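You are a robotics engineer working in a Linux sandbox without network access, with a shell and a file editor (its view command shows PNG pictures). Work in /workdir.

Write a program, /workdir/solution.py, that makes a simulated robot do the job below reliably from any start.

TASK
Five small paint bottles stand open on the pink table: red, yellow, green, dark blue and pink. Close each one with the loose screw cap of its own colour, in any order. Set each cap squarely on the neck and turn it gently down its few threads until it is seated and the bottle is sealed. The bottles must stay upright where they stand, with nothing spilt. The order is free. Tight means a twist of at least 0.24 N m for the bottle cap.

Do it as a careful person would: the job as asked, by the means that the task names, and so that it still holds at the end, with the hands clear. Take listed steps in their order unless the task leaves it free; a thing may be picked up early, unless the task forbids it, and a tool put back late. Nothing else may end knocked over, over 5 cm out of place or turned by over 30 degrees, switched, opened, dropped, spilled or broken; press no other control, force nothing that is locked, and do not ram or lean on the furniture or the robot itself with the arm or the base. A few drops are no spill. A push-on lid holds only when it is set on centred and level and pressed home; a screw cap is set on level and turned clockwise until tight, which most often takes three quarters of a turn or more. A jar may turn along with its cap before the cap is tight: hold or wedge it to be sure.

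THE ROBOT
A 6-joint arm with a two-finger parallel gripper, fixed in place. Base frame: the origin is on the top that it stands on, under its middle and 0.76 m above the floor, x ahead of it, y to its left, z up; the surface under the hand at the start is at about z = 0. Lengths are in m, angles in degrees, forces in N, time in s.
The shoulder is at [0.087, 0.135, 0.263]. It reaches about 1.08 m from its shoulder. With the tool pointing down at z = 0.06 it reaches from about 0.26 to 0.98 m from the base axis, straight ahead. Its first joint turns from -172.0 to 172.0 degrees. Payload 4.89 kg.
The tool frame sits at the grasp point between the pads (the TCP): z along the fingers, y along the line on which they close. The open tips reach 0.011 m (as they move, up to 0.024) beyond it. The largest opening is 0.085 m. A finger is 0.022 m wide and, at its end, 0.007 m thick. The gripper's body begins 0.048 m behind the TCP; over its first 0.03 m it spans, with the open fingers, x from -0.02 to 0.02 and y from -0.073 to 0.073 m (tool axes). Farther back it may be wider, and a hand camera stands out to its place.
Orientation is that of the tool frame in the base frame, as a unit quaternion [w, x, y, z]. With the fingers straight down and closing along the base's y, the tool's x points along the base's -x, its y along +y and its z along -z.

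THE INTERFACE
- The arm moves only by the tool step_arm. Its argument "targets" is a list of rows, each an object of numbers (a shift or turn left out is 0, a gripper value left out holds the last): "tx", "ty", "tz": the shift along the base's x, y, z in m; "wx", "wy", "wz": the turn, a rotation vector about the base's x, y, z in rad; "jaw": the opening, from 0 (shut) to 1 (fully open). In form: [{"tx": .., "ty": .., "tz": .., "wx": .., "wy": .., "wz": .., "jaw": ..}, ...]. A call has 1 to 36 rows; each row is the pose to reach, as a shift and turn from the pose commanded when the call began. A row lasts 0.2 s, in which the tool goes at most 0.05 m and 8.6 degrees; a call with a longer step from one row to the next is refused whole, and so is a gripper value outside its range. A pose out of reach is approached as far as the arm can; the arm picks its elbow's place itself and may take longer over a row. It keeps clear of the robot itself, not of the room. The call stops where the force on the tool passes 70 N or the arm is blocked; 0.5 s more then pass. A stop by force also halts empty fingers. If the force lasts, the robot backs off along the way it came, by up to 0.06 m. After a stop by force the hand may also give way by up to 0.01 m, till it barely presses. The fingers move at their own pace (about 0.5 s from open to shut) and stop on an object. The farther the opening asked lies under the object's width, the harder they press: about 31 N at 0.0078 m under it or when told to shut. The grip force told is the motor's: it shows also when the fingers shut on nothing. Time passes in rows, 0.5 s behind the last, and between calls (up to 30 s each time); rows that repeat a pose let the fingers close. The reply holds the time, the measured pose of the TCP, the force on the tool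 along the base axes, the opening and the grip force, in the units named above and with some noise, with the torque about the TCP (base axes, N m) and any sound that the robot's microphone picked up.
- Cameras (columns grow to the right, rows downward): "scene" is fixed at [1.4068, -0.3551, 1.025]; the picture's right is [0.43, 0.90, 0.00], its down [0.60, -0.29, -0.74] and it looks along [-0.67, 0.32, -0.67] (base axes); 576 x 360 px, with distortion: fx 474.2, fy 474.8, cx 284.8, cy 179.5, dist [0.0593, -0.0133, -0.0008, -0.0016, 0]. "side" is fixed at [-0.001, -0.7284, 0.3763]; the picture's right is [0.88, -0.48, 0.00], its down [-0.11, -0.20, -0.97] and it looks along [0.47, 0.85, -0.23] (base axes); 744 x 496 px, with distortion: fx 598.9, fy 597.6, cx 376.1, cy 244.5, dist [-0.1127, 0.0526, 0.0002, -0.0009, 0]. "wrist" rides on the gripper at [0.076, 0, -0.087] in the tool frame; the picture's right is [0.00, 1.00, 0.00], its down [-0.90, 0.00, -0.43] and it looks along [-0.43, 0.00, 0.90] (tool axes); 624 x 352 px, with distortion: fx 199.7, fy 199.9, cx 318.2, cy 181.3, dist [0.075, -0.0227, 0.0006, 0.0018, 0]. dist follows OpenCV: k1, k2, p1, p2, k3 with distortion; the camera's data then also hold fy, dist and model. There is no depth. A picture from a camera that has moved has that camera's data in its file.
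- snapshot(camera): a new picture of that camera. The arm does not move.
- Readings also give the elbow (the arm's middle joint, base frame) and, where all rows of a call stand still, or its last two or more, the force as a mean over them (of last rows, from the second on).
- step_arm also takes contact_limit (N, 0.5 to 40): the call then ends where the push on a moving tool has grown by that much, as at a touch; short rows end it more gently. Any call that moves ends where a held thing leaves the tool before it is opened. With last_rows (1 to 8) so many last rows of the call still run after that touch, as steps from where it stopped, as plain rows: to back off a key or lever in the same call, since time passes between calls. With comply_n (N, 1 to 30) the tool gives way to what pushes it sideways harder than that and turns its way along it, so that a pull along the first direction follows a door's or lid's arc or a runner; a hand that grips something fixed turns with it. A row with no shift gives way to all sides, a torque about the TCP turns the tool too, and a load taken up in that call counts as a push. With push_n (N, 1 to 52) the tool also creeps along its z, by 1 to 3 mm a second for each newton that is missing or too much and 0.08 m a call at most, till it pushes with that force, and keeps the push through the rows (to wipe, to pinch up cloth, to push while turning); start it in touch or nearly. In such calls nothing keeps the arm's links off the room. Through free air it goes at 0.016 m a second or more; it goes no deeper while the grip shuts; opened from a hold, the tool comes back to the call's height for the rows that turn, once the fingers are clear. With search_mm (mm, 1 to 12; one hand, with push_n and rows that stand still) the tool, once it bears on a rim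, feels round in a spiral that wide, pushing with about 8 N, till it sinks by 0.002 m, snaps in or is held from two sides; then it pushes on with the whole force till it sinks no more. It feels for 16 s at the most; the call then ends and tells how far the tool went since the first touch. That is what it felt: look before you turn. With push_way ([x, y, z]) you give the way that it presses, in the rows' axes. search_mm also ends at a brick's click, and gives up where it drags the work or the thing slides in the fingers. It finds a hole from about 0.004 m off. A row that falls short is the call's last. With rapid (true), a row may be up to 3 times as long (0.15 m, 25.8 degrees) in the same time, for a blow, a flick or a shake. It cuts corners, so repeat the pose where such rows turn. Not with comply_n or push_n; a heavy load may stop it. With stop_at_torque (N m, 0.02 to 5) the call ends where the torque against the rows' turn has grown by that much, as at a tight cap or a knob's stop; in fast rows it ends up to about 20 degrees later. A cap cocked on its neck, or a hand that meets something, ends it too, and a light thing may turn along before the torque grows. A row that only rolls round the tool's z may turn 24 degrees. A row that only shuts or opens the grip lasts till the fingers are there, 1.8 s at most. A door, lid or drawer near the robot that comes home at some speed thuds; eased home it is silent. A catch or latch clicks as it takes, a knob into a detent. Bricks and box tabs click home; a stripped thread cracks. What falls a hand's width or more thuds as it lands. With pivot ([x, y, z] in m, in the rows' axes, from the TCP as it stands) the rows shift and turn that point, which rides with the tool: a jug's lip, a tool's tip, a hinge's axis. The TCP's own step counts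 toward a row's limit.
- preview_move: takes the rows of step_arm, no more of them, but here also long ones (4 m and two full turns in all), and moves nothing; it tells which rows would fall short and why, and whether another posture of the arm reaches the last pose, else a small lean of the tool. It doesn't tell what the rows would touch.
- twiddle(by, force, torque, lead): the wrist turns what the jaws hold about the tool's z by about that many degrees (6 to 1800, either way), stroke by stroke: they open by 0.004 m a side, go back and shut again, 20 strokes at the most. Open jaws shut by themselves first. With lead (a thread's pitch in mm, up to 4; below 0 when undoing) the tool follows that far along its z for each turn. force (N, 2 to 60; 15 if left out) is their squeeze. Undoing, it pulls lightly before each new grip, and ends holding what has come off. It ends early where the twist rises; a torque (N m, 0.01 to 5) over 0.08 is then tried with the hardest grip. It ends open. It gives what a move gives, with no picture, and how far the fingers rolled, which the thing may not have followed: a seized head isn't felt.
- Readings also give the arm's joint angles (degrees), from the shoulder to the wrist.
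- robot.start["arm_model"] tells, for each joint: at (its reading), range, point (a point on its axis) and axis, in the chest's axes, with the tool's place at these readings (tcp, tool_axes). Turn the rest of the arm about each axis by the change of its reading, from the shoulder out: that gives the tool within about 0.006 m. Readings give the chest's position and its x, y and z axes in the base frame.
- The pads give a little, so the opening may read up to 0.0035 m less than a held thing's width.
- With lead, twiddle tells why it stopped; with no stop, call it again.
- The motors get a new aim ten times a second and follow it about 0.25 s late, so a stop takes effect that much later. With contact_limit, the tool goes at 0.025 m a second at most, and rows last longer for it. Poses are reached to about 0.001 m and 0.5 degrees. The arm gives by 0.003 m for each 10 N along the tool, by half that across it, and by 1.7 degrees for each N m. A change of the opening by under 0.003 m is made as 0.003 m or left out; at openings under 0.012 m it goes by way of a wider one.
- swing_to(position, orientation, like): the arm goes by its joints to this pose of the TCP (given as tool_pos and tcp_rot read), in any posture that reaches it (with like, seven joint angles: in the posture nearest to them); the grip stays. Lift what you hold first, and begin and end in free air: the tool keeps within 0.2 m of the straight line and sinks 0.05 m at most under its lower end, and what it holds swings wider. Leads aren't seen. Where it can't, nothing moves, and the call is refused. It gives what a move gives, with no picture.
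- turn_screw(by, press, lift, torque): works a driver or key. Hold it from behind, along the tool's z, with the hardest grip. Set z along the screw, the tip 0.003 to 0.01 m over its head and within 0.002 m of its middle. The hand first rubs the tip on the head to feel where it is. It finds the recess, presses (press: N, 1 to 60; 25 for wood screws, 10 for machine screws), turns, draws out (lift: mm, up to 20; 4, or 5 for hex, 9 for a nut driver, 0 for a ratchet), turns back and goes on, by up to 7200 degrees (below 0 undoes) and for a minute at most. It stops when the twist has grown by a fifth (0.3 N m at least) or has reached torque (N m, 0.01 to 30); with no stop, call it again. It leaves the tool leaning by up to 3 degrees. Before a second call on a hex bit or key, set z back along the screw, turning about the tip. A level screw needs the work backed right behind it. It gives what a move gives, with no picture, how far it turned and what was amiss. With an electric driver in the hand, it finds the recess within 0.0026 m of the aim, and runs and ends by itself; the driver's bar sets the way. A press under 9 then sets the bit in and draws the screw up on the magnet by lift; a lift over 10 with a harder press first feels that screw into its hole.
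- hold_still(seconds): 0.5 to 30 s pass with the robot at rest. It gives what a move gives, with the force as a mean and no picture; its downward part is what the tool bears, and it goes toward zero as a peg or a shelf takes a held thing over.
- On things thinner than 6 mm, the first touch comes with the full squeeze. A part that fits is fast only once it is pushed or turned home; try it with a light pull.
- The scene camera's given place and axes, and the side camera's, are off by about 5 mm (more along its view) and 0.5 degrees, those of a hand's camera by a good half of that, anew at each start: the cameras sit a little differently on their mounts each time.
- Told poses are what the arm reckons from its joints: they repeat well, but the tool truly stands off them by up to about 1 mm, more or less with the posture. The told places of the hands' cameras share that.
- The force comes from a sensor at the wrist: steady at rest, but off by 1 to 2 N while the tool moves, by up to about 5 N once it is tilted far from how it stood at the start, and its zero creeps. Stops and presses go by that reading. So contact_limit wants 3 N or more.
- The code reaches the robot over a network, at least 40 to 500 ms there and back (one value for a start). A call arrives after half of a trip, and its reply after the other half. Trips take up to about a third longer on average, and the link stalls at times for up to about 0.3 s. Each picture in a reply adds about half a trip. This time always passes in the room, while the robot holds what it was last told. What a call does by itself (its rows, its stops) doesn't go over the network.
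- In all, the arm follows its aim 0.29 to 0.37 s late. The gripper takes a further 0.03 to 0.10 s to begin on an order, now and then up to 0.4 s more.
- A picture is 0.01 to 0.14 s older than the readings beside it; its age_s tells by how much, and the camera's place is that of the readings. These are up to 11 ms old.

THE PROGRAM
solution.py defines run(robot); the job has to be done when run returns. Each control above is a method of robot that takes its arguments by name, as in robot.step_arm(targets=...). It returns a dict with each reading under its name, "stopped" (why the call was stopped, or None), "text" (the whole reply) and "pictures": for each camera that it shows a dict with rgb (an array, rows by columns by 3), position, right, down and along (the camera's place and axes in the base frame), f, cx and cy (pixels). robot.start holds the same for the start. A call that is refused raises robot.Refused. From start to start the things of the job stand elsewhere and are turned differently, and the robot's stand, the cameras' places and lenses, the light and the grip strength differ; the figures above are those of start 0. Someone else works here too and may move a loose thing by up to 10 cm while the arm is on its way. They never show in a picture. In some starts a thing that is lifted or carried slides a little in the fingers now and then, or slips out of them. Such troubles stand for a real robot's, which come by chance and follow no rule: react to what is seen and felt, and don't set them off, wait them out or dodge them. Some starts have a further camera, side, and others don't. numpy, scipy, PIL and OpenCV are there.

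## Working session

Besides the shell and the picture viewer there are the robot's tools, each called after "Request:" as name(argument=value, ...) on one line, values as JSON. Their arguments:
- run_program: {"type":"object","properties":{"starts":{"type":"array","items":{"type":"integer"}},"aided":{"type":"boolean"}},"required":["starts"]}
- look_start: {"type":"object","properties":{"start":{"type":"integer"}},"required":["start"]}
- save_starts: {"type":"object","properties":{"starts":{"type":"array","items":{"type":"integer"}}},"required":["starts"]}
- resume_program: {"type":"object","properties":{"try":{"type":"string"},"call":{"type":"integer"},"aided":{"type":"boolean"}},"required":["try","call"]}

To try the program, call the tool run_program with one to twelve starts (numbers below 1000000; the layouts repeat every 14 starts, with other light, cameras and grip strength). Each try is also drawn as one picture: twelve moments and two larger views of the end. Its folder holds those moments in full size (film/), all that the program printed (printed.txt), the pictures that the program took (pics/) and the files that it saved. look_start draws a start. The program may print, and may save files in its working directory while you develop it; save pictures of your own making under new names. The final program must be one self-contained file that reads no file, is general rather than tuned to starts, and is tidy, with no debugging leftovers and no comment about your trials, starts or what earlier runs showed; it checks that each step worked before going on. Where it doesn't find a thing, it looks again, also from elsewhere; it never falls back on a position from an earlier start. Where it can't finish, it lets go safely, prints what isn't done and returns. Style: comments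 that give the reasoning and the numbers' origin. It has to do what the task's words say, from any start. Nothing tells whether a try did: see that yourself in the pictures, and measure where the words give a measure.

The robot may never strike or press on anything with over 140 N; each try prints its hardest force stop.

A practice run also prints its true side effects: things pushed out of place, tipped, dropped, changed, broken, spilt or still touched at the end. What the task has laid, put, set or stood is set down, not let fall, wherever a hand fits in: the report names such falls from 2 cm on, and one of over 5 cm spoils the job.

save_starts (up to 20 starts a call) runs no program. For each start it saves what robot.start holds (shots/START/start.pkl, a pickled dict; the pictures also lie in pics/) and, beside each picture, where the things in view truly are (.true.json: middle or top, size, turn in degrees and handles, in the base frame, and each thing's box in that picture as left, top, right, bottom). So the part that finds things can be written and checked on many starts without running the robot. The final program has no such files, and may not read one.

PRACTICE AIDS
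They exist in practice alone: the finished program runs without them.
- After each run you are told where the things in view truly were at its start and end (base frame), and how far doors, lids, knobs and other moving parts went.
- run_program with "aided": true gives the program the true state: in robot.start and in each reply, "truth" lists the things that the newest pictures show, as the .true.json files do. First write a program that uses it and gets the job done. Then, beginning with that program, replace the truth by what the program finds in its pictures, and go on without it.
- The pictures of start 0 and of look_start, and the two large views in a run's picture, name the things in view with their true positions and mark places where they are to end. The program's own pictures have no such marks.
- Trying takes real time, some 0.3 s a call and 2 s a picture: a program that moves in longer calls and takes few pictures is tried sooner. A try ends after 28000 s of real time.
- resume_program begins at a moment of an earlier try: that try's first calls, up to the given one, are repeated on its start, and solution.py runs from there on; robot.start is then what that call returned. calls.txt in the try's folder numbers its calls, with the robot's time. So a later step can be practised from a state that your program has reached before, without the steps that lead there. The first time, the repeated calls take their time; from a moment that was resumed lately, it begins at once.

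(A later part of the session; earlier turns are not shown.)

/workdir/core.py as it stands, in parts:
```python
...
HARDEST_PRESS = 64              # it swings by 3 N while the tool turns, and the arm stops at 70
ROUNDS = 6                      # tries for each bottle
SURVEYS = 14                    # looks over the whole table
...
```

```bash
cd /workdir && for a in "033_start80 379 390" "033_start88 207 218" "033_start88 484 495"; do set -- $a; echo $1; awk -v a=$2 -v b=$3 '$1+0>=a && $1+0<=b' runs/$1/log.txt | cut -c1-250; done; grep -l "passed its limit" runs/*/log.txt | xargs grep -H "passed its limit" | cut -c1-230
```

```text
033_start80
379 tighten t 704.2 d[0.0 0.0 0.0] [0.5446, -0.1241, 0.1534] lean -0.1 0.0 roll -159.7 F [-0.47, 1.7, 0.61] T [-0.21, -0.02, 0.04] w 0.0 26.3  
380 tighten t 705.6 d[0.0 0.0 0.0] [0.5446, -0.1241, 0.1534] lean -0.1 0.0 roll -159.7 F [-0.5, 1.72, 0.62] T [-0.21, -0.02, 0.04] w 0.0 25.9  
381 tighten/descend t 708.5 d[0.0 0.0 -21.8] [0.5448, -0.1241, 0.1377] lean -0.1 0.0 roll -159.7 F [-0.8, 1.6, 1.1] T [-0.16, -0.06, 0.01] w 0.0 23.1 TOUCH 
382 tighten/descend t 709.8 d[0.0 0.0 -6.1] [0.5449, -0.1241, 0.1378] lean -0.1 0.0 roll -159.7 F [-0.8, 1.4, 0.9] T [-0.13, -0.05, 0.01] w 0.0 22.9 TOUCH 
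383 tighten/step t 711.8 d[-1.0 0.4 -4.0] [0.5447, -0.1238, 0.1375] lean 0.1 -0.0 roll -159.6 F [-1.22, 0.2, 10.09] T [-0.13, -0.01, 0.01] w 0.0 22.7  
384 tighten/step t 713.9 d[-1.0 0.0 -4.0] [0.5445, -0.124, 0.1373] lean 0.3 0.0 roll -159.7 F [-0.18, 2.32, 17.53] T [-0.04, -0.01, 0.0] w 0.0 22.7  
385 tighten/step t 716.0 d[-0.7 0.5 -4.0] [0.5445, -0.1239, 0.1372] lean 0.3 -0.1 roll -159.7 F [-1.06, 1.2, 27.41] T [-0.06, -0.05, 0.02] w 0.0 22.5  
386 tighten/step t 718.2 d[-0.8 0.2 -4.0] [0.5444, -0.1238, 0.1369] lean 0.3 -0.1 roll -159.7 F [0.47, 2.24, 36.96] T [-0.07, -0.02, 0.01] w 0.0 23.1  
387 tighten/step t 720.2 d[-0.5 0.4 -4.0] [0.5445, -0.1239, 0.1368] lean 0.2 0.1 roll -159.7 F [-0.47, 1.18, 46.11] T [-0.12, 0.02, 0.02] w 0.0 23.7  
388 tighten/step t 722.1 d[-0.6 0.2 -3.5] [0.5444, -0.1239, 0.1374] lean 0.4 0.2 roll -159.9 F [-0.4, 3.55, 54.33] T [-0.16, 0.02, 0.05] w 0.0 23.1 stopped in row 6: the force on the tool passed its limit at 75 N (the readings are from af 
389 tighten/release t 724.8 d[-0.0 -0.0 -0.0] [0.5444, -0.1239, 0.1374] lean 0.4 0.1 roll -159.9 F [-1.1, 1.65, 6.12] T [-0.11, 0.0, 0.05] w 0.0 23.4  
390 free_hand/rise t 726.0 d[0.0 0.0 32.6] [0.5443, -0.1241, 0.1692] lean 0.4 0.1 roll -159.8 F [-0.1, 1.4, -0.8] T [-0.13, 0.03, -0.01] w 0.0 25.7  
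033_start88
207 tighten t 373.0 d[0.0 0.0 0.0] [0.3535, -0.1394, 0.1531] lean -0.2 -0.0 roll -159.7 F [0.45, 0.26, 0.24] T [-0.04, 0.0, -0.01] w 0.0 22.4  
208 tighten t 374.3 d[0.0 0.0 0.0] [0.3535, -0.1394, 0.1531] lean -0.2 -0.0 roll -159.7 F [0.47, 0.3, 0.24] T [-0.05, 0.05, 0.0] w 0.0 22.1  
209 tighten/descend t 377.0 d[0.0 0.0 -21.5] [0.3539, -0.1397, 0.1377] lean -0.2 -0.0 roll -159.7 F [-0.7, 0.6, 0.8] T [-0.07, -0.1, 0.0] w 0.0 20.5 TOUCH 
210 tighten/descend t 378.4 d[0.0 0.0 -6.1] [0.3539, -0.1397, 0.1377] lean -0.2 -0.0 roll -159.7 F [-0.1, 0.1, 0.7] T [-0.07, -0.01, 0.01] w 0.0 21.0 TOUCH 
211 tighten/step t 380.3 d[-0.9 0.8 -4.0] [0.3539, -0.1396, 0.1374] lean -0.0 -0.3 roll -159.7 F [-0.46, -0.74, 10.6] T [-0.12, -0.01, -0.01] w 0.0 21.0  
212 tighten/step t 382.3 d[-1.0 0.6 -4.0] [0.3538, -0.1395, 0.1372] lean 0.2 -0.3 roll -159.8 F [0.81, -0.12, 21.73] T [-0.08, -0.02, -0.03] w 0.0 21.2  
213 tighten/step t 384.3 d[-0.7 0.7 -4.0] [0.354, -0.1397, 0.1371] lean 0.1 -0.1 roll -159.9 F [2.84, -0.33, 29.88] T [0.01, -0.13, -0.02] w 0.0 21.1  
214 tighten/step t 386.3 d[-0.5 0.8 -4.0] [0.3538, -0.1396, 0.137] lean 0.1 -0.1 roll -159.9 F [1.84, -0.78, 41.43] T [-0.09, -0.25, -0.01] w 0.0 20.6  
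215 tighten/step t 388.2 d[-0.5 0.6 -4.0] [0.354, -0.1396, 0.137] lean 0.2 -0.3 roll -159.8 F [0.99, -1.09, 53.05] T [-0.08, 0.02, -0.01] w 0.0 21.3  
216 tighten/step t 390.3 d[-0.4 0.1 -1.3] [0.3541, -0.1398, 0.1378] lean -0.2 -0.0 roll -159.7 F [3.08, 1.25, 57.22] T [-0.15, -0.01, -0.01] w 0.0 21.4 stopped in row 6: the force on the tool passed its limit at 84 N (the readings are from af 
217 tighten/release t 392.9 d[-0.0 -0.0 -0.0] [0.3541, -0.1399, 0.1377] lean -0.2 -0.0 roll -159.7 F [-0.42, 0.83, 4.94] T [-0.12, -0.02, -0.01] w 0.0 21.3  
218 free_hand/rise t 394.0 d[0.0 0.0 32.3] [0.3533, -0.1392, 0.169] lean -0.2 -0.0 roll -159.7 F [0.2, 0.2, -0.8] T [-0.05, 0.02, -0.04] w 0.0 22.6  
033_start88
484 tighten t 864.1 d[0.0 0.0 0.0] [0.3537, -0.1395, 0.153] lean -0.2 0.1 roll -160.0 F [0.39, -0.12, 0.7] T [0.0, 0.06, -0.02] w 0.0 25.1  
485 tighten t 865.5 d[0.0 0.0 0.0] [0.3538, -0.1395, 0.153] lean -0.2 0.1 roll -160.0 F [0.34, -0.1, 0.71] T [-0.03, 0.05, -0.01] w 0.0 24.9  
486 tighten/descend t 868.1 d[0.0 0.0 -21.4] [0.3542, -0.1395, 0.1378] lean -0.2 0.1 roll -160.0 F [-0.4, 0.7, 1.0] T [-0.09, -0.04, 0.0] w 0.0 21.6 TOUCH 
487 tighten/descend t 869.4 d[0.0 0.0 -6.2] [0.3543, -0.1396, 0.1378] lean -0.2 0.1 roll -160.0 F [0.2, 0.1, 0.5] T [-0.01, 0.05, 0.0] w 0.0 20.7 TOUCH 
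488 tighten/step t 871.4 d[-0.9 0.8 -4.0] [0.354, -0.1394, 0.1375] lean 0.1 0.1 roll -160.1 F [1.0, 0.68, 10.92] T [0.0, -0.06, -0.01] w 0.0 20.5  
489 tighten/step t 873.3 d[-0.6 0.8 -4.0] [0.354, -0.1393, 0.1373] lean 0.1 -0.1 roll -160.1 F [0.02, 0.31, 22.1] T [0.03, -0.01, -0.02] w 0.0 21.0  
490 tighten/step t 875.3 d[-0.8 0.7 -4.0] [0.354, -0.1393, 0.1373] lean 0.2 -0.3 roll -160.0 F [-0.65, -0.66, 30.99] T [0.04, -0.01, 0.0] w 0.0 21.0  
491 tighten/step t 877.3 d[-0.9 0.5 -4.0] [0.3539, -0.1395, 0.1372] lean 0.1 0.1 roll -159.7 F [1.02, 0.15, 41.94] T [-0.02, -0.03, 0.02] w 0.0 21.0  
492 tighten/step t 879.3 d[-0.5 0.7 -4.0] [0.3539, -0.1394, 0.1371] lean 0.2 -0.1 roll -159.6 F [0.03, -0.64, 53.3] T [0.05, 0.05, 0.0] w 0.0 21.0  
493 tighten/step t 881.4 d[-0.3 0.1 -1.3] [0.3541, -0.1398, 0.1378] lean 0.1 -0.1 roll -159.7 F [2.43, 1.17, 55.96] T [-0.01, 0.03, -0.01] w 0.0 20.7 stopped in row 6: the force on the tool passed its limit at 81 N (the readings are from af 
494 tighten/release t 883.9 d[-0.0 -0.0 -0.0] [0.3541, -0.1398, 0.1377] lean 0.2 -0.1 roll -159.7 F [-0.14, 0.08, 5.6] T [-0.05, 0.09, -0.01] w 0.0 20.9  
495 free_hand/rise t 885.1 d[0.0 0.0 32.3] [0.3536, -0.1394, 0.1689] lean 0.2 -0.1 roll -159.7 F [0.0, 0.4, -0.2] T [-0.08, -0.01, -0.02] w 0.0 25.2  
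runs/011_start42/log.txt:113 tighten t 235.4 d[0.3 -0.7 -0.5] [0.3177, -0.1277, 0.138] lean -0.2 -0.3 roll -160.0 F [-0.23, 2.73, 64.99] T [0.06, 0.03, 0.0] w 0.0 25.9 stopped in row 6: the force on the tool passed its limit at 84
runs/011_start42/log.txt:347 tighten t 694.0 d[0.6 1.5 -3.3] [0.318, -0.1267, 0.1373] lean -0.8 -0.1 roll -158.9 F [-1.56, 0.7, 64.75] T [-0.18, 0.11, 0.0] w 0.0 25.8 stopped in row 6: the force on the tool passed its limit at 85 
runs/011_start42/log.txt:513 tighten t 1000.9 d[0.2 -0.2 0.5] [0.3183, -0.1271, 0.1378] lean 0.1 -0.1 roll -160.3 F [-0.1, 0.6, 4.8] T [-0.02, 0.09, 0.02] w 0.0 26.2 stopped in row 3: the force on the tool passed its limit at 86 N
runs/011_start42/log.txt:616 tighten t 1193.7 d[-0.0 -0.4 -0.5] [0.3186, -0.1279, 0.1378] lean 0.5 0.3 roll -160.7 F [0.86, -0.25, 63.68] T [-0.04, 0.08, 0.0] w 0.0 26.2 stopped in row 6: the force on the tool passed its limit at 
runs/011_start42/log.txt:663 tighten t 1278.7 d[0.3 -0.7 -0.3] [0.3178, -0.1275, 0.1377] lean 0.1 0.1 roll -160.4 F [-0.4, 0.6, 6.2] T [-0.01, -0.01, 0.01] w 0.0 25.9 stopped in row 4: the force on the tool passed its limit at 80 
runs/013_start42/log.txt:56  t 301.9 d[-0.2 0.1 -1.0] [0.3169, -0.1279, 0.1378] lean 0.5 -0.3 roll -160.6 F [-0.8, 1.2, 4.9] T [-0.02, -0.02, 0.0] w 0.0 26.1 stopped in row 3: the force on the tool passed its limit at 73 N (the   
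runs/013_start42/log.txt:stopped in row 3: the force on the tool passed its limit at 73 N (the readings are from after the stop); the commanded pose is now the measured one
runs/018_start57/log.txt:272 tighten/step t 618.2 d[0.1 0.0 1.1] [0.492, -0.0909, 0.1374] lean 0.3 0.2 roll -144.4 F [-0.7, 0.8, 4.8] T [-0.04, -0.01, 0.0] w 0.0 31.1 stopped in row 1: the force on the tool passed its limit at 77 
runs/018_start62/log.txt:282 tighten/step t 494.3 d[-0.2 0.6 -4.0] [0.3862, -0.1467, 0.1378] lean -0.1 -0.2 roll -159.7 F [-2.28, 0.34, 52.44] T [-0.06, -0.07, 0.02] w 0.0 27.3 stopped in row 6: the force on the tool passed its li
runs/018_start65/log.txt:267 tighten/step t 533.3 d[-0.6 0.8 -4.0] [0.2676, -0.3587, 0.1374] lean 0.1 0.1 roll -160.2 F [0.06, 2.71, 50.33] T [0.13, 0.01, 0.0] w 0.0 27.8 stopped in row 6: the force on the tool passed its limit at
runs/018_start65/log.txt:322 tighten/step t 647.8 d[-0.3 0.3 -2.5] [0.4636, -0.1499, 0.1372] lean 0.2 0.1 roll -160.3 F [-1.31, 1.53, 56.79] T [-0.02, -0.06, 0.0] w 0.0 27.9 stopped in row 6: the force on the tool passed its limit
runs/033_start80/log.txt:388 tighten/step t 722.1 d[-0.6 0.2 -3.5] [0.5444, -0.1239, 0.1374] lean 0.4 0.2 roll -159.9 F [-0.4, 3.55, 54.33] T [-0.16, 0.02, 0.05] w 0.0 23.1 stopped in row 6: the force on the tool passed its limit 
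runs/033_start88/log.txt:216 tighten/step t 390.3 d[-0.4 0.1 -1.3] [0.3541, -0.1398, 0.1378] lean -0.2 -0.0 roll -159.7 F [3.08, 1.25, 57.22] T [-0.15, -0.01, -0.01] w 0.0 21.4 stopped in row 6: the force on the tool passed its li
runs/033_start88/log.txt:493 tighten/step t 881.4 d[-0.3 0.1 -1.3] [0.3541, -0.1398, 0.1378] lean 0.1 -0.1 roll -159.7 F [2.43, 1.17, 55.96] T [-0.01, 0.03, -0.01] w 0.0 20.7 stopped in row 6: the force on the tool passed its limi
```

```bash
cd /workdir && grep -l "slipped out\|left the tool" runs/*/log.txt | tr '\n' ' '; echo; grep -H "slid too far" runs/*/log.txt | cut -c1-120; cat /tmp/moved.py | head -40; sed -i 's/^ROUNDS = 6 /ROUNDS = 8 /' core.py && grep -n "^ROUNDS" core.py && cat core.py shim.py > solution.py
```

```text
runs/018_start55/log.txt runs/020_start69/log.txt runs/020_start71/log.txt runs/026_start73/log.txt runs/028_start68/log.txt runs/028_start76/log.txt 
runs/015_start44/log.txt:>> Setback at the pink bottle: the cap has slid too far up the fingers.
runs/015_start44/log.txt:>> Setback at the pink bottle: the cap has slid too far up the fingers.
runs/015_start44/log.txt:>> Not done: the pink bottle (the cap has slid too far up the fingers).
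runs/015_start53/log.txt:>> Setback at the pink bottle: the cap has slid too far up the fingers.
runs/020_start68/log.txt:>> Setback at the yellow bottle: the cap has slid too far up the fingers.
import pickle,glob,sys,numpy as np,os
for d in sorted(glob.glob('/workdir/runs/0[01]*')):
    f=d+'/pics.pkl'
    if not os.path.exists(f): continue
    try: P=pickle.load(open(f,'rb'))
    except Exception as e: print(d,e); continue
    seen={}; caps=[]; out=[]
    for p in P:
        if not isinstance(p,dict) or not p.get('truth'): continue
        for t in p['truth']:
            if 'centre' not in t: continue
            c=np.array(t['centre'])
            if t['name'].startswith('bottle of'):
                if t['name'] in seen and np.linalg.norm(seen[t['name']]-c)>0.012: out.append((p.get('n'),t['name'],seen[t['name']],c))
                seen[t['name']]=c
            elif t['name']=='bottle cap' and c[2]<0.02:
                if not any(np.linalg.norm(c-q)<0.008 for q,_ in caps): caps.append((c,p.get('n')))
    print(os.path.basename(d),len(caps),[n for _,n in caps],out)
83:ROUNDS = 8                      # tries for each bottle
```

Request:
run_program(starts=[44,55,69,71,73,91,92,93,94,95,96,97])

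```text
start 44: the program ran to its end; ended at 851 s after 486 calls; force stops 0; side effects: none; picture: runs/034_start44/film.png
truly, at the start (base frame, m): bottle of green watercolour middle [0.644, 0.193, 0.055], turned 102.0 degrees; bottle of red watercolour middle [0.472, -0.197, 0.055], turned -179.0 degrees; bottle of yellow watercolour middle [0.598, -0.304, 0.055], turned 113.0 degrees; bottle of dark blue watercolour middle [0.548, -0.155, 0.055], turned 158.0 degrees; bottle of pink watercolour middle [0.747, 0.007, 0.055], turned -161.0 degrees; bottle cap middle [0.551, -0.269, 0.008], turned 45.0 degrees; bottle cap middle [0.658, -0.163, 0.008], turned 45.0 degrees; bottle cap middle [0.445, -0.375, 0.008], turned 45.0 degrees; bottle cap middle [0.764, -0.057, 0.008], turned 45.0 degrees; blue-hub syringe middle [0.262, -0.235, 0.005], turned 149.0 degrees; innermost cup of the lying stack middle [0.296, -0.037, 0.03], turned -13.0 degrees; stacked paper cup middle [0.297, -0.032, 0.029], turned 175.0 degrees
truly, at the end (base frame, m): bottle of green watercolour middle [0.641, 0.196, 0.055], turned 85.0 degrees; bottle of red watercolour middle [0.471, -0.197, 0.055], turned 160.0 degrees; bottle of yellow watercolour middle [0.598, -0.304, 0.055], turned 97.0 degrees; bottle of dark blue watercolour middle [0.548, -0.154, 0.055], turned 153.0 degrees; bottle of pink watercolour middle [0.744, 0.009, 0.055], turned -175.0 degrees; bottle cap middle [0.744, 0.009, 0.106], turned 115.0 degrees; bottle cap middle [0.641, 0.196, 0.106], turned 175.0 degrees; bottle cap middle [0.548, -0.154, 0.106], turned 168.0 degrees; needle guard middle [0.712, 0.221, 0.005], turned -42.0 degrees; green-hub syringe middle [0.76, 0.221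, 0.005], turned -49.0 degrees; green-hub syringe plunger middle [0.784, 0.242, 0.006], slid to -0.0 (shut 0.0, open 0.053); yellow-hub syringe middle [0.738, 0.25, 0.005], turned -42.0 degrees; bottle cap middle [0.471, -0.197, 0.106], turned -125.0 degrees; scalloped card middle [0.44, 0.075, 0.001], turned 20.0 degrees; yellow-hub syringe plunger middle [0.777, 0.293, 0.007], slid to 0.0255 (shut 0.0, open 0.053); blank scalloped card middle [0.667, 0.316, 0.001], turned -155.0 degrees
truly, parts that move: blue-hub syringe plunger slides from 0 (shut) to 53 (open) mm: 30.6 at the start, 30.6 to 30.6 on the way, 30.6 at the end; turntable plate turns from 0 (shut) to 360 (open) degrees: -0 at the start, -0 to -0 on the way, -0 at the end; green-hub syringe plunger slides from 0 (shut) to 53 (open) mm: -0 at the start, -0 to -0 on the way, -0 at the end; yellow-hub syringe plunger slides from 0 (shut) to 53 (open) mm: 25.5 at the start, 25.5 to 25.5 on the way, 25.5 at the end
The dark blue bottle is closed, with a twist of 0.33 N m.
The red bottle is closed, with a twist of 0.29 N m.
The yellow bottle is closed, with a twist of 0.33 N m.
The green bottle is closed, with a twist of 0.28 N m.
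The pink bottle is closed, with a twist of 0.28 N m.

start 55: the program ran to its end; ended at 946 s after 564 calls; force stops 0; side effects: none; picture: runs/034_start55/film.png
truly, at the start (base frame, m): bottle of green watercolour middle [0.852, 0.182, 0.055], turned -7.0 degrees; bottle of red watercolour middle [0.353, -0.29, 0.055], turned 22.0 degrees; bottle of yellow watercolour middle [0.537, -0.106, 0.055], turned 21.0 degrees; bottle of dark blue watercolour middle [0.261, -0.47, 0.055], turned 123.0 degrees; bottle of pink watercolour middle [0.975, 0.139, 0.055], turned 29.0 degrees; bottle cap middle [0.658, -0.163, 0.008], turned 45.0 degrees; bottle cap middle [0.551, -0.269, 0.008], turned 45.0 degrees; bottle cap middle [0.764, -0.057, 0.008], turned 45.0 degrees; bottle cap middle [0.445, -0.375, 0.008], turned 45.0 degrees; scalloped card middle [0.44, 0.075, 0.001], turned 20.0 degrees; innermost cup of the lying stack middle [0.296, -0.037, 0.03], turned -13.0 degrees; stacked paper cup middle [0.297, -0.032, 0.029], turned 175.0 degrees; stacked paper cup middle [0.298, -0.027, 0.028], turned 154.0 degrees; stacked paper cup middle [0.299, -0.021, 0.027], turned -20.0 degrees; stacked paper cup middle [0.3, -0.016, 0.027], turned -5.0 degrees; stacked paper cup middle [0.301, -0.01, 0.026], turned -159.0 degrees
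truly, at the end (base frame, m): bottle of green watercolour middle [0.853, 0.181, 0.055], turned -16.0 degrees; bottle of red watercolour middle [0.352, -0.289, 0.055], turned 9.0 degrees; bottle of yellow watercolour middle [0.537, -0.109, 0.055], turned 0.0 degrees; bottle of dark blue watercolour middle [0.261, -0.47, 0.055], turned 116.0 degrees; bottle of pink watercolour middle [0.978, 0.138, 0.055], turned 20.0 degrees; bottle cap middle [0.853, 0.181, 0.106], turned 171.0 degrees; bottle cap middle [0.978, 0.138, 0.106], turned 133.0 degrees; green-hub syringe middle [0.76, 0.221, 0.005], turned -49.0 degrees; green-hub syringe plunger middle [0.784, 0.242, 0.006], slid to -0.0 (shut 0.0, open 0.053); yellow-hub syringe middle [0.738, 0.25, 0.005], turned -42.0 degrees; needle guard middle [0.712, 0.221, 0.005], turned -42.0 degrees; yellow-hub syringe plunger middle [0.777, 0.293, 0.007], slid to 0.0255 (shut 0.0, open 0.053); blank scalloped card middle [0.667, 0.316, 0.001], turned -155.0 degrees; needle guard middle [0.882, 0.347, 0.003], turned 115.0 degrees; sponge middle [0.87, 0.417, 0.016]; lab beaker middle [0.64, 0.463, 0.048], turned 75.0 degrees
truly, parts that move: blue-hub syringe plunger slides from 0 (shut) to 53 (open) mm: 30.6 at the start, 30.6 to 30.6 on the way, 30.6 at the end; turntable plate turns from 0 (shut) to 360 (open) degrees: -0 at the start, -0 to -0 on the way, -0 at the end; green-hub syringe plunger slides from 0 (shut) to 53 (open) mm: -0 at the start, -0 to -0 on the way, -0 at the end; yellow-hub syringe plunger slides from 0 (shut) to 53 (open) mm: 25.5 at the start, 25.5 to 25.5 on the way, 25.5 at the end
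The dark blue bottle is closed, with a twist of 0.32 N m.
The red bottle is closed, with a twist of 0.33 N m.
The yellow bottle is closed, with a twist of 0.29 N m.
Setback at the green bottle: a move was cut short (stopped in row 5: the held thing left the tool; the commanded pose is now the measured one).
The pink bottle is closed, with a twist of 0.28 N m.
The green bottle is closed, with a twist of 0.36 N m.

start 69: the program ran to its end; ended at 1037 s after 614 calls; force stops 0; side effects: none; picture: runs/034_start69/film.png
truly, at the start (base frame, m): bottle of green watercolour middle [0.852, 0.182, 0.055], turned -7.0 degrees; bottle of red watercolour middle [0.354, -0.29, 0.055], turned 22.0 degrees; bottle of yellow watercolour middle [0.537, -0.106, 0.055], turned 21.0 degrees; bottle of dark blue watercolour middle [0.261, -0.47, 0.055], turned 123.0 degrees; bottle of pink watercolour middle [0.975, 0.139, 0.055], turned 30.0 degrees; blue-hub syringe middle [0.262, -0.235, 0.005], turned 149.0 degrees; bottle cap middle [0.445, -0.375, 0.008], turned 45.0 degrees; bottle cap middle [0.552, -0.269, 0.008], turned 45.0 degrees; blue-hub syringe plunger middle [0.23, -0.288, 0.007], slid to 0.0306 (shut 0.0, open 0.053); innermost cup of the lying stack middle [0.296, -0.037, 0.03], turned -13.0 degrees; stacked paper cup middle [0.297, -0.032, 0.029], turned 175.0 degrees; stacked paper cup middle [0.298, -0.027, 0.028], turned 154.0 degrees; stacked paper cup middle [0.299, -0.021, 0.027], turned -20.0 degrees; cocktail stick middle [0.191, -0.192, 0.001], turned 145.0 degrees; stacked paper cup middle [0.3, -0.016, 0.027], turned -5.0 degrees; stacked paper cup middle [0.301, -0.01, 0.026], turned -159.0 degrees
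truly, at the end (base frame, m): bottle of green watercolour middle [0.851, 0.18, 0.055], turned -17.0 degrees; bottle of red watercolour middle [0.353, -0.291, 0.055], turned 4.0 degrees; bottle of yellow watercolour middle [0.536, -0.108, 0.055], turned 7.0 degrees; bottle of dark blue watercolour middle [0.26, -0.47, 0.055], turned 108.0 degrees; bottle of pink watercolour middle [0.975, 0.141, 0.055], turned 22.0 degrees; bottle cap middle [0.353, -0.291, 0.106], turned -155.0 degrees; bottle cap middle [0.536, -0.108, 0.106], turned 122.0 degrees; blue-hub syringe middle [0.262, -0.235, 0.005], turned 149.0 degrees; blue-hub syringe plunger middle [0.23, -0.288, 0.007], slid to 0.0306 (shut 0.0, open 0.053); cocktail stick middle [0.191, -0.192, 0.001], turned 145.0 degrees; innermost cup of the lying stack middle [0.296, -0.037, 0.03], turned -13.0 degrees; bottle cap middle [0.26, -0.47, 0.106], turned 107.0 degrees; stacked paper cup middle [0.297, -0.032, 0.029], turned 175.0 degrees; stacked paper cup middle [0.298, -0.027, 0.028], turned 154.0 degrees; stacked paper cup middle [0.299, -0.021, 0.027], turned -20.0 degrees; cocktail stick middle [0.167, -0.177, 0.001], turned 152.0 degrees
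truly, parts that move: blue-hub syringe plunger slides from 0 (shut) to 53 (open) mm: 30.6 at the start, 30.6 to 30.6 on the way, 30.6 at the end; turntable plate turns from 0 (shut) to 360 (open) degrees: -0 at the start, -0 to -0 on the way, -0 at the end; green-hub syringe plunger slides from 0 (shut) to 53 (open) mm: -0 at the start, -0 to -0 on the way, -0 at the end; yellow-hub syringe plunger slides from 0 (shut) to 53 (open) mm: 25.5 at the start, 25.5 to 25.5 on the way, 25.5 at the end
The dark blue bottle is closed, with a twist of 0.33 N m.
Setback at the red bottle: the cap slipped out.
The yellow bottle is closed, with a twist of 0.29 N m.
The green bottle is closed, with a twist of 0.28 N m.
The pink bottle is closed, with a twist of 0.28 N m.
The red bottle is closed, with a twist of 0.27 N m.

start 71: the program ran to its end; ended at 1397 s after 774 calls; force stops 0; side effects: none; picture: runs/034_start71/film.png
truly, at the start (base frame, m): bottle of green watercolour middle [0.479, 0.008, 0.055], turned 85.0 degrees; bottle of red watercolour middle [0.325, -0.199, 0.055], turned -90.0 degrees; bottle of yellow watercolour middle [0.492, -0.089, 0.055], turned -126.0 degrees; bottle of dark blue watercolour middle [0.246, -0.355, 0.055], turned 152.0 degrees; bottle of pink watercolour middle [0.933, 0.179, 0.055], turned -160.0 degrees; bottle cap middle [0.276, 0.467, 0.106], turned 33.0 degrees; cup of dark blue water middle [0.303, 0.348, 0.029], turned 139.0 degrees; spare paper cup middle [0.481, 0.375, 0.029], turned 65.0 degrees; bottle cap middle [0.334, 0.515, 0.106], turned 41.0 degrees; cup of green water middle [0.361, 0.417, 0.029], turned -174.0 degrees; cup of yellow water middle [0.23, 0.293, 0.029], turned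 92.0 degrees; cup of pink water middle [0.439, 0.46, 0.029], turned -127.0 degrees; bottle of violet watercolour middle [0.276, 0.467, 0.055], turned 33.0 degrees; scalloped card middle [0.37, 0.075, 0.001], turned 20.0 degrees; bottle of azure watercolour middle [0.334, 0.515, 0.055], turned 41.0 degrees; blank scalloped card middle [0.596, 0.316, 0.001], turned -155.0 degrees
truly, at the end (base frame, m): bottle of green watercolour middle [0.48, 0.008, 0.055], turned 76.0 degrees; bottle of red watercolour middle [0.325, -0.197, 0.055], turned -93.0 degrees; bottle of yellow watercolour middle [0.491, -0.087, 0.055], turned -134.0 degrees; bottle of dark blue watercolour middle [0.246, -0.354, 0.055], turned 148.0 degrees; bottle of pink watercolour middle [0.932, 0.178, 0.055], turned -168.0 degrees; bottle cap middle [0.932, 0.178, 0.106], turned -170.0 degrees; green-hub syringe plunger middle [0.714, 0.242, 0.006], slid to -0.0 (shut 0.0, open 0.053); green-hub syringe middle [0.69, 0.221, 0.005], turned -49.0 degrees; yellow-hub syringe plunger middle [0.706, 0.293, 0.007], slid to 0.0255 (shut 0.0, open 0.053); yellow-hub syringe middle [0.668, 0.25, 0.005], turned -42.0 degrees; sponge middle [0.799, 0.417, 0.016]; blank scalloped card middle [0.596, 0.316, 0.001], turned -155.0 degrees; bowl middle [0.707, 0.53, 0.026], turned 45.0 degrees
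truly, parts that move: blue-hub syringe plunger slides from 0 (shut) to 53 (open) mm: 30.6 at the start, 30.6 to 30.6 on the way, 30.6 at the end; turntable plate turns from 0 (shut) to 360 (open) degrees: -0 at the start, -0 to -0 on the way, -0 at the end; green-hub syringe plunger slides from 0 (shut) to 53 (open) mm: -0 at the start, -0 to -0 on the way, -0 at the end; yellow-hub syringe plunger slides from 0 (shut) to 53 (open) mm: 25.5 at the start, 25.5 to 25.5 on the way, 25.5 at the end
The dark blue bottle is closed, with a twist of 0.33 N m.
The red bottle is closed, with a twist of 0.32 N m.
The yellow bottle is closed, with a twist of 0.27 N m.
The green bottle is closed, with a twist of 0.32 N m.
Setback at the pink bottle: the cap slipped out.
Setback at the pink bottle: the cap slipped out.
Setback at the pink bottle: the cap was moved.
The pink bottle is closed, with a twist of 0.29 N m.

start 73: the program ran to its end; ended at 874 s after 530 calls; force stops 0; side effects: none; picture: runs/034_start73/film.png
truly, at the start (base frame, m): bottle of green watercolour middle [0.606, -0.234, 0.055], turned 158.0 degrees; bottle of red watercolour middle [0.467, -0.127, 0.055], turned -57.0 degrees; bottle of yellow watercolour middle [0.534, -0.074, 0.055], turned 142.0 degrees; bottle of dark blue watercolour middle [0.211, -0.472, 0.055], turned 116.0 degrees; bottle of pink watercolour middle [0.666, 0.105, 0.055], turned 17.0 degrees; scalloped card middle [0.37, 0.075, 0.001], turned 20.0 degrees; stacked paper cup middle [0.231, -0.005, 0.025], turned 169.0 degrees; stacked paper cup middle [0.23, -0.01, 0.026], turned -159.0 degrees; stacked paper cup middle [0.229, -0.016, 0.027], turned -5.0 degrees; stacked paper cup middle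 [0.228, -0.021, 0.027], turned -20.0 degrees; stacked paper cup middle [0.227, -0.027, 0.028], turned 154.0 degrees; stacked paper cup middle [0.226, -0.032, 0.029], turned 175.0 degrees; innermost cup of the lying stack middle [0.225, -0.037, 0.03], turned -13.0 degrees; bottle cap middle [0.693, -0.057, 0.008], turned 45.0 degrees; bottle cap middle [0.587, -0.163, 0.008], turned 45.0 degrees; blank scalloped card middle [0.596, 0.316, 0.001], turned -155.0 degrees
truly, at the end (base frame, m): bottle of green watercolour middle [0.606, -0.234, 0.055], turned 145.0 degrees; bottle of red watercolour middle [0.469, -0.129, 0.055], turned -82.0 degrees; bottle of yellow watercolour middle [0.533, -0.077, 0.055], turned 122.0 degrees; bottle of dark blue watercolour middle [0.211, -0.473, 0.055], turned 77.0 degrees; bottle of pink watercolour middle [0.665, 0.102, 0.055], turned 8.0 degrees; bottle cap middle [0.665, 0.102, 0.106], turned 130.0 degrees; bottle cap middle [0.533, -0.077, 0.106], turned 1.0 degrees; green-hub syringe middle [0.69, 0.221, 0.005], turned -49.0 degrees; yellow-hub syringe middle [0.668, 0.25, 0.005], turned -42.0 degrees; green-hub syringe plunger middle [0.714, 0.242, 0.006], slid to -0.0 (shut 0.0, open 0.053); bottle cap middle [0.469, -0.129, 0.106], turned 163.0 degrees; blank scalloped card middle [0.596, 0.316, 0.001], turned -155.0 degrees; yellow-hub syringe plunger middle [0.706, 0.293, 0.007], slid to 0.0255 (shut 0.0, open 0.053); scalloped card middle [0.37, 0.075, 0.001], turned 20.0 degrees; spare paper cup middle [0.481, 0.375, 0.029], turned 65.0 degrees; bottle cap middle [0.606, -0.234, 0.106], turned 102.0 degrees
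truly, parts that move: blue-hub syringe plunger slides from 0 (shut) to 53 (open) mm: 30.6 at the start, 30.6 to 30.6 on the way, 30.6 at the end; turntable plate turns from 0 (shut) to 360 (open) degrees: -0 at the start, -0 to -0 on the way, -0 at the end; green-hub syringe plunger slides from 0 (shut) to 53 (open) mm: -0 at the start, -0 to -0 on the way, -0 at the end; yellow-hub syringe plunger slides from 0 (shut) to 53 (open) mm: 25.5 at the start, 25.5 to 25.5 on the way, 25.5 at the end
The dark blue bottle is closed, with a twist of 0.27 N m.
The red bottle is closed, with a twist of 0.32 N m.
The yellow bottle is closed, with a twist of 0.27 N m.
The green bottle is closed, with a twist of 0.28 N m.
The pink bottle is closed, with a twist of 0.27 N m.

start 91: the program ran to its end; ended at 947 s after 566 calls; force stops 0; side effects: none; picture: runs/034_start91/film.png
truly, at the start (base frame, m): bottle of green watercolour middle [0.602, 0.161, 0.055], turned 39.0 degrees; bottle of red watercolour middle [0.484, 0.009, 0.055], turned 91.0 degrees; bottle of yellow watercolour middle [0.654, 0.053, 0.055], turned -7.0 degrees; bottle of dark blue watercolour middle [0.197, -0.425, 0.055], turned -71.0 degrees; bottle of pink watercolour middle [0.646, -0.1, 0.055], turned -178.0 degrees; bottle cap middle [0.481, -0.269, 0.008], turned 45.0 degrees; bottle cap middle [0.375, -0.375, 0.008], turned 45.0 degrees; bottle cap middle [0.587, -0.163, 0.008], turned 45.0 degrees; blue-hub syringe middle [0.191, -0.235, 0.005], turned 149.0 degrees; blue-hub syringe plunger middle [0.159, -0.288, 0.007], slid to 0.0306 (shut 0.0, open 0.053); innermost cup of the lying stack middle [0.225, -0.037, 0.03], turned -13.0 degrees; stacked paper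 cup middle [0.226, -0.032, 0.029], turned 175.0 degrees; stacked paper cup middle [0.227, -0.027, 0.028], turned 154.0 degrees; stacked paper cup middle [0.228, -0.021, 0.027], turned -20.0 degrees; stacked paper cup middle [0.229, -0.016, 0.027], turned -5.0 degrees; stacked paper cup middle [0.23, -0.01, 0.026], turned -159.0 degrees
truly, at the end (base frame, m): bottle of green watercolour middle [0.602, 0.161, 0.055], turned 32.0 degrees; bottle of red watercolour middle [0.483, 0.01, 0.055], turned 85.0 degrees; bottle of yellow watercolour middle [0.655, 0.052, 0.055], turned -22.0 degrees; bottle of dark blue watercolour middle [0.197, -0.426, 0.055], turned -76.0 degrees; bottle of pink watercolour middle [0.644, -0.099, 0.055], turned 178.0 degrees; bottle cap middle [0.644, -0.099, 0.106], turned 117.0 degrees; bottle cap middle [0.483, 0.01, 0.106], turned 158.0 degrees; bottle cap middle [0.655, 0.052, 0.106], turned -151.0 degrees; bottle cap middle [0.602, 0.161, 0.106], turned 63.0 degrees; scalloped card middle [0.37, 0.075, 0.001], turned 20.0 degrees; needle guard middle [0.641, 0.221, 0.005], turned -42.0 degrees; green-hub syringe middle [0.69, 0.221, 0.005], turned -49.0 degrees; green-hub syringe plunger middle [0.714, 0.242, 0.006], slid to -0.0 (shut 0.0, open 0.053); yellow-hub syringe middle [0.668, 0.25, 0.005], turned -42.0 degrees; stacked paper cup middle [0.228, -0.021, 0.027], turned -20.0 degrees; stacked paper cup middle [0.227, -0.027, 0.028], turned 154.0 degrees
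truly, parts that move: blue-hub syringe plunger slides from 0 (shut) to 53 (open) mm: 30.6 at the start, 30.6 to 30.6 on the way, 30.6 at the end; turntable plate turns from 0 (shut) to 360 (open) degrees: -0 at the start, -0 to -0 on the way, -0 at the end; green-hub syringe plunger slides from 0 (shut) to 53 (open) mm: -0 at the start, -0 to -0 on the way, -0 at the end; yellow-hub syringe plunger slides from 0 (shut) to 53 (open) mm: 25.5 at the start, 25.5 to 25.5 on the way, 25.5 at the end
The dark blue bottle is closed, with a twist of 0.33 N m.
The red bottle is closed, with a twist of 0.34 N m.
The yellow bottle is closed, with a twist of 0.28 N m.
The green bottle is closed, with a twist of 0.32 N m.
The pink bottle is closed, with a twist of 0.27 N m.

start 92: the program ran to its end; ended at 2236 s after 1250 calls; force stops 0; side effects: none; picture: runs/034_start92/film.png
truly, at the start (base frame, m): bottle of green watercolour middle [0.545, -0.219, 0.055], turned 104.0 degrees; bottle of red watercolour middle [0.482, -0.055, 0.055], turned -103.0 degrees; bottle of yellow watercolour middle [0.39, -0.113, 0.055], turned -177.0 degrees; bottle of dark blue watercolour middle [0.269, -0.431, 0.055], turned -147.0 degrees; bottle of pink watercolour middle [0.864, 0.291, 0.055], turned 58.0 degrees; scalloped card middle [0.37, 0.075, 0.001], turned 20.0 degrees; stacked paper cup middle [0.231, -0.005, 0.025], turned 169.0 degrees; stacked paper cup middle [0.23, -0.01, 0.026], turned -159.0 degrees; stacked paper cup middle [0.229, -0.016, 0.027], turned -5.0 degrees; stacked paper cup middle [0.228, -0.021, 0.027], turned -20.0 degrees; stacked paper cup middle [0.227, -0.027, 0.028], turned 154.0 degrees; stacked paper cup middle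 [0.226, -0.032, 0.029], turned 175.0 degrees; innermost cup of the lying stack middle [0.225, -0.037, 0.03], turned -13.0 degrees; bottle cap middle [0.587, -0.163, 0.008], turned 45.0 degrees; bottle cap middle [0.693, -0.057, 0.008], turned 45.0 degrees; cup of red water middle [0.173, 0.223, 0.029], turned 45.0 degrees
truly, at the end (base frame, m): bottle of green watercolour middle [0.546, -0.219, 0.055], turned 94.0 degrees; bottle of red watercolour middle [0.484, -0.058, 0.055], turned -114.0 degrees; bottle of yellow watercolour middle [0.389, -0.112, 0.055], turned 174.0 degrees; bottle of dark blue watercolour middle [0.269, -0.433, 0.055], turned -153.0 degrees; bottle of pink watercolour middle [0.864, 0.291, 0.055], turned 56.0 degrees; bottle cap middle [0.864, 0.291, 0.106], turned -164.0 degrees; needle guard middle [0.811, 0.347, 0.003], turned 115.0 degrees; yellow-hub syringe plunger middle [0.706, 0.293, 0.007], slid to 0.0255 (shut 0.0, open 0.053); sponge middle [0.799, 0.417, 0.016]; green-hub syringe plunger middle [0.714, 0.242, 0.006], slid to -0.0 (shut 0.0, open 0.053); green-hub syringe middle [0.69, 0.221, 0.005], turned -49.0 degrees; yellow-hub syringe middle [0.668, 0.25, 0.005], turned -42.0 degrees; blank scalloped card middle [0.596, 0.316, 0.001], turned -155.0 degrees; bowl middle [0.707, 0.53, 0.026], turned 45.0 degrees; lab beaker middle [0.569, 0.463, 0.048], turned 75.0 degrees; spare paper cup middle [0.481, 0.375, 0.029], turned 65.0 degrees
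truly, parts that move: blue-hub syringe plunger slides from 0 (shut) to 53 (open) mm: 30.6 at the start, 30.6 to 30.6 on the way, 30.6 at the end; turntable plate turns from 0 (shut) to 360 (open) degrees: -0 at the start, -0 to -0 on the way, -0 at the end; green-hub syringe plunger slides from 0 (shut) to 53 (open) mm: -0 at the start, -0 to -0 on the way, -0 at the end; yellow-hub syringe plunger slides from 0 (shut) to 53 (open) mm: 25.5 at the start, 25.5 to 25.5 on the way, 25.5 at the end
The dark blue bottle is closed, with a twist of 0.33 N m.
The red bottle is closed, with a twist of 0.29 N m.
The yellow bottle is closed, with a twist of 0.27 N m.
The green bottle is closed, with a twist of 0.28 N m.
Setback at the pink bottle: the bottle was not found.
Setback at the pink bottle: the bottle was not found.
Setback at the pink bottle: the bottle was not found.
Setback at the pink bottle: the bottle was not found.
Setback at the pink bottle: the bottle was not found.
Setback at the pink bottle: the bottle was not found.
Setback at the pink bottle: the bottle was not found.
Setback at the pink bottle: the bottle was not found.
Not done: the pink bottle (the bottle was not found).

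start 93: the program ran to its end; ended at 1094 s after 556 calls; force stops 0; side effects: none; picture: runs/034_start93/film.png
truly, at the start (base frame, m): bottle of green watercolour middle [0.754, -0.02, 0.055], turned -143.0 degrees; bottle of red watercolour middle [0.266, -0.361, 0.055], turned -121.0 degrees; bottle of yellow watercolour middle [0.463, -0.151, 0.055], turned -180.0 degrees; bottle of dark blue watercolour middle [0.211, -0.493, 0.055], turned 51.0 degrees; bottle of pink watercolour middle [0.609, 0.063, 0.055], turned 109.0 degrees; bottle cap middle [0.375, -0.375, 0.008], turned 45.0 degrees; bottle cap middle [0.481, -0.269, 0.008], turned 45.0 degrees; blue-hub syringe plunger middle [0.159, -0.288, 0.007], slid to 0.0306 (shut 0.0, open 0.053); blue-hub syringe middle [0.191, -0.235, 0.005], turned 149.0 degrees; needle guard middle [0.094, -0.307, 0.003], turned 115.0 degrees; bottle cap middle [0.587, -0.163, 0.008], turned 45.0 degrees; cocktail stick middle [0.121, -0.192, 0.001], turned 145.0 degrees
truly, at the end (base frame, m): bottle of green watercolour middle [0.757, -0.022, 0.055], turned -161.0 degrees; bottle of red watercolour middle [0.266, -0.361, 0.055], turned -131.0 degrees; bottle of yellow watercolour middle [0.461, -0.152, 0.055], turned 167.0 degrees; bottle of dark blue watercolour middle [0.212, -0.493, 0.055], turned 36.0 degrees; bottle of pink watercolour middle [0.607, 0.062, 0.055], turned 96.0 degrees; bottle cap middle [0.607, 0.062, 0.106], turned 25.0 degrees; bottle cap middle [0.757, -0.022, 0.106], turned -133.0 degrees; bottle cap middle [0.461, -0.152, 0.106], turned 115.0 degrees; needle guard middle [0.641, 0.221, 0.005], turned -42.0 degrees; scalloped card middle [0.37, 0.075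, 0.001], turned 20.0 degrees; green-hub syringe middle [0.69, 0.221, 0.005], turned -49.0 degrees; yellow-hub syringe middle [0.668, 0.25, 0.005], turned -42.0 degrees; green-hub syringe plunger middle [0.714, 0.242, 0.006], slid to -0.0 (shut 0.0, open 0.053); blank scalloped card middle [0.596, 0.317, 0.001], turned -155.0 degrees; yellow-hub syringe plunger middle [0.706, 0.293, 0.007], slid to 0.0255 (shut 0.0, open 0.053); spare paper cup middle [0.481, 0.375, 0.029], turned 65.0 degrees
truly, parts that move: blue-hub syringe plunger slides from 0 (shut) to 53 (open) mm: 30.6 at the start, 30.6 to 30.6 on the way, 30.6 at the end; turntable plate turns from 0 (shut) to 360 (open) degrees: -0 at the start, -0 to -0 on the way, -0 at the end; green-hub syringe plunger slides from 0 (shut) to 53 (open) mm: -0 at the start, -0 to -0 on the way, -0 at the end; yellow-hub syringe plunger slides from 0 (shut) to 53 (open) mm: 25.5 at the start, 25.5 to 25.5 on the way, 25.5 at the end
The dark blue bottle is closed, with a twist of 0.33 N m.
The red bottle is closed, with a twist of 0.34 N m.
The yellow bottle is closed, with a twist of 0.29 N m.
The green bottle is closed, with a twist of 0.29 N m.
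The pink bottle is closed, with a twist of 0.30 N m.

start 94: the program ran to its end; ended at 1451 s after 725 calls; force stops 0; side effects: none; picture: runs/034_start94/film.png
truly, at the start (base frame, m): bottle of green watercolour middle [0.544, -0.124, 0.055], turned -168.0 degrees; bottle of red watercolour middle [0.462, -0.18, 0.055], turned -4.0 degrees; bottle of yellow watercolour middle [0.348, -0.247, 0.055], turned 169.0 degrees; bottle of dark blue watercolour middle [0.305, -0.416, 0.055], turned -103.0 degrees; bottle of pink watercolour middle [0.906, 0.134, 0.055], turned -39.0 degrees; scalloped card middle [0.37, 0.075, 0.001], turned 20.0 degrees; spare paper cup middle [0.481, 0.375, 0.029], turned 65.0 degrees; needle guard middle [0.641, 0.221, 0.005], turned -42.0 degrees; cup of dark blue water middle [0.303, 0.348, 0.029], turned 139.0 degrees; stacked paper cup middle [0.231, -0.005, 0.025], turned 169.0 degrees; stacked paper cup middle [0.23, -0.01, 0.026], turned -159.0 degrees; stacked paper cup middle [0.229, -0.016, 0.027], turned -5.0 degrees; blank scalloped card middle [0.596, 0.317, 0.001], turned -155.0 degrees; stacked paper cup middle [0.228, -0.021, 0.027], turned -20.0 degrees; stacked paper cup middle [0.227, -0.027, 0.028], turned 154.0 degrees; cup of yellow water middle [0.23, 0.293, 0.029], turned 92.0 degrees
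truly, at the end (base frame, m): bottle of green watercolour middle [0.546, -0.125, 0.055], turned -178.0 degrees; bottle of red watercolour middle [0.463, -0.181, 0.055], turned -18.0 degrees; bottle of yellow watercolour middle [0.349, -0.248, 0.055], turned 155.0 degrees; bottle of dark blue watercolour middle [0.305, -0.416, 0.055], turned -115.0 degrees; bottle of pink watercolour middle [0.91, 0.133, 0.055], turned -63.0 degrees; bottle cap middle [0.91, 0.133, 0.106], turned 147.0 degrees; green-hub syringe plunger middle [0.714, 0.242, 0.006], slid to -0.0 (shut 0.0, open 0.053); green-hub syringe middle [0.69, 0.221, 0.005], turned -49.0 degrees; yellow-hub syringe plunger middle [0.706, 0.293, 0.007], slid to 0.0257 (shut 0.0, open 0.053); yellow-hub syringe middle [0.668, 0.25, 0.005], turned -42.0 degrees; needle guard middle [0.641, 0.221, 0.005], turned -42.0 degrees; sponge middle [0.799, 0.417, 0.016]; blank scalloped card middle [0.596, 0.317, 0.001], turned -155.0 degrees; bottle cap middle [0.546, -0.125, 0.106], turned 112.0 degrees
truly, parts that move: blue-hub syringe plunger slides from 0 (shut) to 53 (open) mm: 30.6 at the start, 30.6 to 30.6 on the way, 30.6 at the end; turntable plate turns from 0 (shut) to 360 (open) degrees: -0 at the start, -0 to -0 on the way, -0 at the end; green-hub syringe plunger slides from 0 (shut) to 53 (open) mm: -0 at the start, -0 to -0 on the way, -0 at the end; yellow-hub syringe plunger slides from 0 (shut) to 53 (open) mm: 25.5 at the start, 25.5 to 25.7 on the way, 25.7 at the end
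The dark blue bottle is closed, with a twist of 0.34 N m.
The red bottle is closed, with a twist of 0.27 N m.
The yellow bottle is closed, with a twist of 0.34 N m.
The green bottle is closed, with a twist of 0.28 N m.
Setback at the pink bottle: the cap slipped out.
Setback at the pink bottle: the hand came down on something.
The pink bottle is closed, with a twist of 0.33 N m.

start 95: the program ran to its end; ended at 782 s after 439 calls; force stops 0; side effects: none; picture: runs/034_start95/film.png
truly, at the start (base frame, m): bottle of green watercolour middle [0.78, 0.165, 0.055], turned -141.0 degrees; bottle of red watercolour middle [0.605, -0.234, 0.055], turned -89.0 degrees; bottle of yellow watercolour middle [0.786, -0.059, 0.055], turned 77.0 degrees; bottle of dark blue watercolour middle [0.31, -0.479, 0.055], turned 155.0 degrees; bottle of pink watercolour middle [0.601, 0.139, 0.055], turned 6.0 degrees; bottle cap middle [0.622, -0.127, 0.008], turned 45.0 degrees; bottle cap middle [0.728, -0.021, 0.008], turned 45.0 degrees; scalloped card middle [0.405, 0.111, 0.001], turned 20.0 degrees; bottle cap middle [0.516, -0.233, 0.008], turned 45.0 degrees; innermost cup of the lying stack middle [0.26, -0.002, 0.03], turned -13.0 degrees; stacked paper cup middle [0.261, 0.003, 0.029], turned 175.0 degrees; stacked paper cup middle [0.262, 0.009, 0.028], turned 154.0 degrees; stacked paper cup middle [0.263, 0.014, 0.027], turned -20.0 degrees; stacked paper cup middle [0.264, 0.02, 0.027], turned -5.0 degrees; stacked paper cup middle [0.265, 0.025, 0.026], turned -159.0 degrees; stacked paper cup middle [0.266, 0.03, 0.025], turned 169.0 degrees
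truly, at the end (base frame, m): bottle of green watercolour middle [0.778, 0.166, 0.055], turned -148.0 degrees; bottle of red watercolour middle [0.606, -0.233, 0.055], turned -95.0 degrees; bottle of yellow watercolour middle [0.785, -0.058, 0.055], turned 66.0 degrees; bottle of dark blue watercolour middle [0.31, -0.478, 0.055], turned 149.0 degrees; bottle of pink watercolour middle [0.601, 0.139, 0.055], turned -2.0 degrees; bottle cap middle [0.601, 0.139, 0.106], turned 132.0 degrees; bottle cap middle [0.778, 0.166, 0.106], turned -40.0 degrees; scalloped card middle [0.405, 0.111, 0.001], turned 20.0 degrees; needle guard middle [0.677, 0.257, 0.005], turned -42.0 degrees; blank scalloped card middle [0.632, 0.352, 0.001], turned -155.0 degrees; spare paper cup middle [0.516, 0.41, 0.029], turned 65.0 degrees; yellow-hub syringe middle [0.703, 0.286, 0.005], turned -42.0 degrees; green-hub syringe middle [0.725, 0.257, 0.005], turned -49.0 degrees; green-hub syringe plunger middle [0.749, 0.277, 0.006], slid to -0.0 (shut 0.0, open 0.053); bottle cap middle [0.785, -0.058, 0.106], turned -32.0 degrees; yellow-hub syringe plunger middle [0.741, 0.328, 0.007], slid to 0.0255 (shut 0.0, open 0.053)
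truly, parts that move: blue-hub syringe plunger slides from 0 (shut) to 53 (open) mm: 30.6 at the start, 30.6 to 30.6 on the way, 30.6 at the end; turntable plate turns from 0 (shut) to 360 (open) degrees: -0 at the start, -0 to -0 on the way, -0 at the end; green-hub syringe plunger slides from 0 (shut) to 53 (open) mm: -0 at the start, -0 to -0 on the way, -0 at the end; yellow-hub syringe plunger slides from 0 (shut) to 53 (open) mm: 25.5 at the start, 25.5 to 25.5 on the way, 25.5 at the end
The dark blue bottle is closed, with a twist of 0.33 N m.
The red bottle is closed, with a twist of 0.32 N m.
The yellow bottle is closed, with a twist of 0.28 N m.
The green bottle is closed, with a twist of 0.28 N m.
The pink bottle is closed, with a twist of 0.32 N m.

start 96: the program ran to its end; ended at 830 s after 494 calls; force stops 0; side effects: none; picture: runs/034_start96/film.png
truly, at the start (base frame, m): bottle of green watercolour middle [0.524, 0.214, 0.055], turned -30.0 degrees; bottle of red watercolour middle [0.514, -0.121, 0.055], turned 125.0 degrees; bottle of yellow watercolour middle [0.443, -0.25, 0.055], turned -65.0 degrees; bottle of dark blue watercolour middle [0.287, -0.371, 0.055], turned -21.0 degrees; bottle of pink watercolour middle [0.915, 0.294, 0.055], turned -10.0 degrees; bottle cap middle [0.728, -0.021, 0.008], turned 45.0 degrees; bottle cap middle [0.622, -0.127, 0.008], turned 45.0 degrees; bottle cap middle [0.834, 0.085, 0.008], turned 45.0 degrees; scalloped card middle [0.405, 0.111, 0.001], turned 20.0 degrees; green-hub syringe middle [0.725, 0.257, 0.005], turned -49.0 degrees; green-hub syringe plunger middle [0.749, 0.277, 0.006], slid to -0.0 (shut 0.0, open 0.053); yellow-hub syringe middle [0.703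, 0.286, 0.005], turned -42.0 degrees; bottle cap middle [0.516, -0.233, 0.008], turned 45.0 degrees; yellow-hub syringe plunger middle [0.741, 0.328, 0.007], slid to 0.0255 (shut 0.0, open 0.053); blank scalloped card middle [0.632, 0.352, 0.001], turned -155.0 degrees
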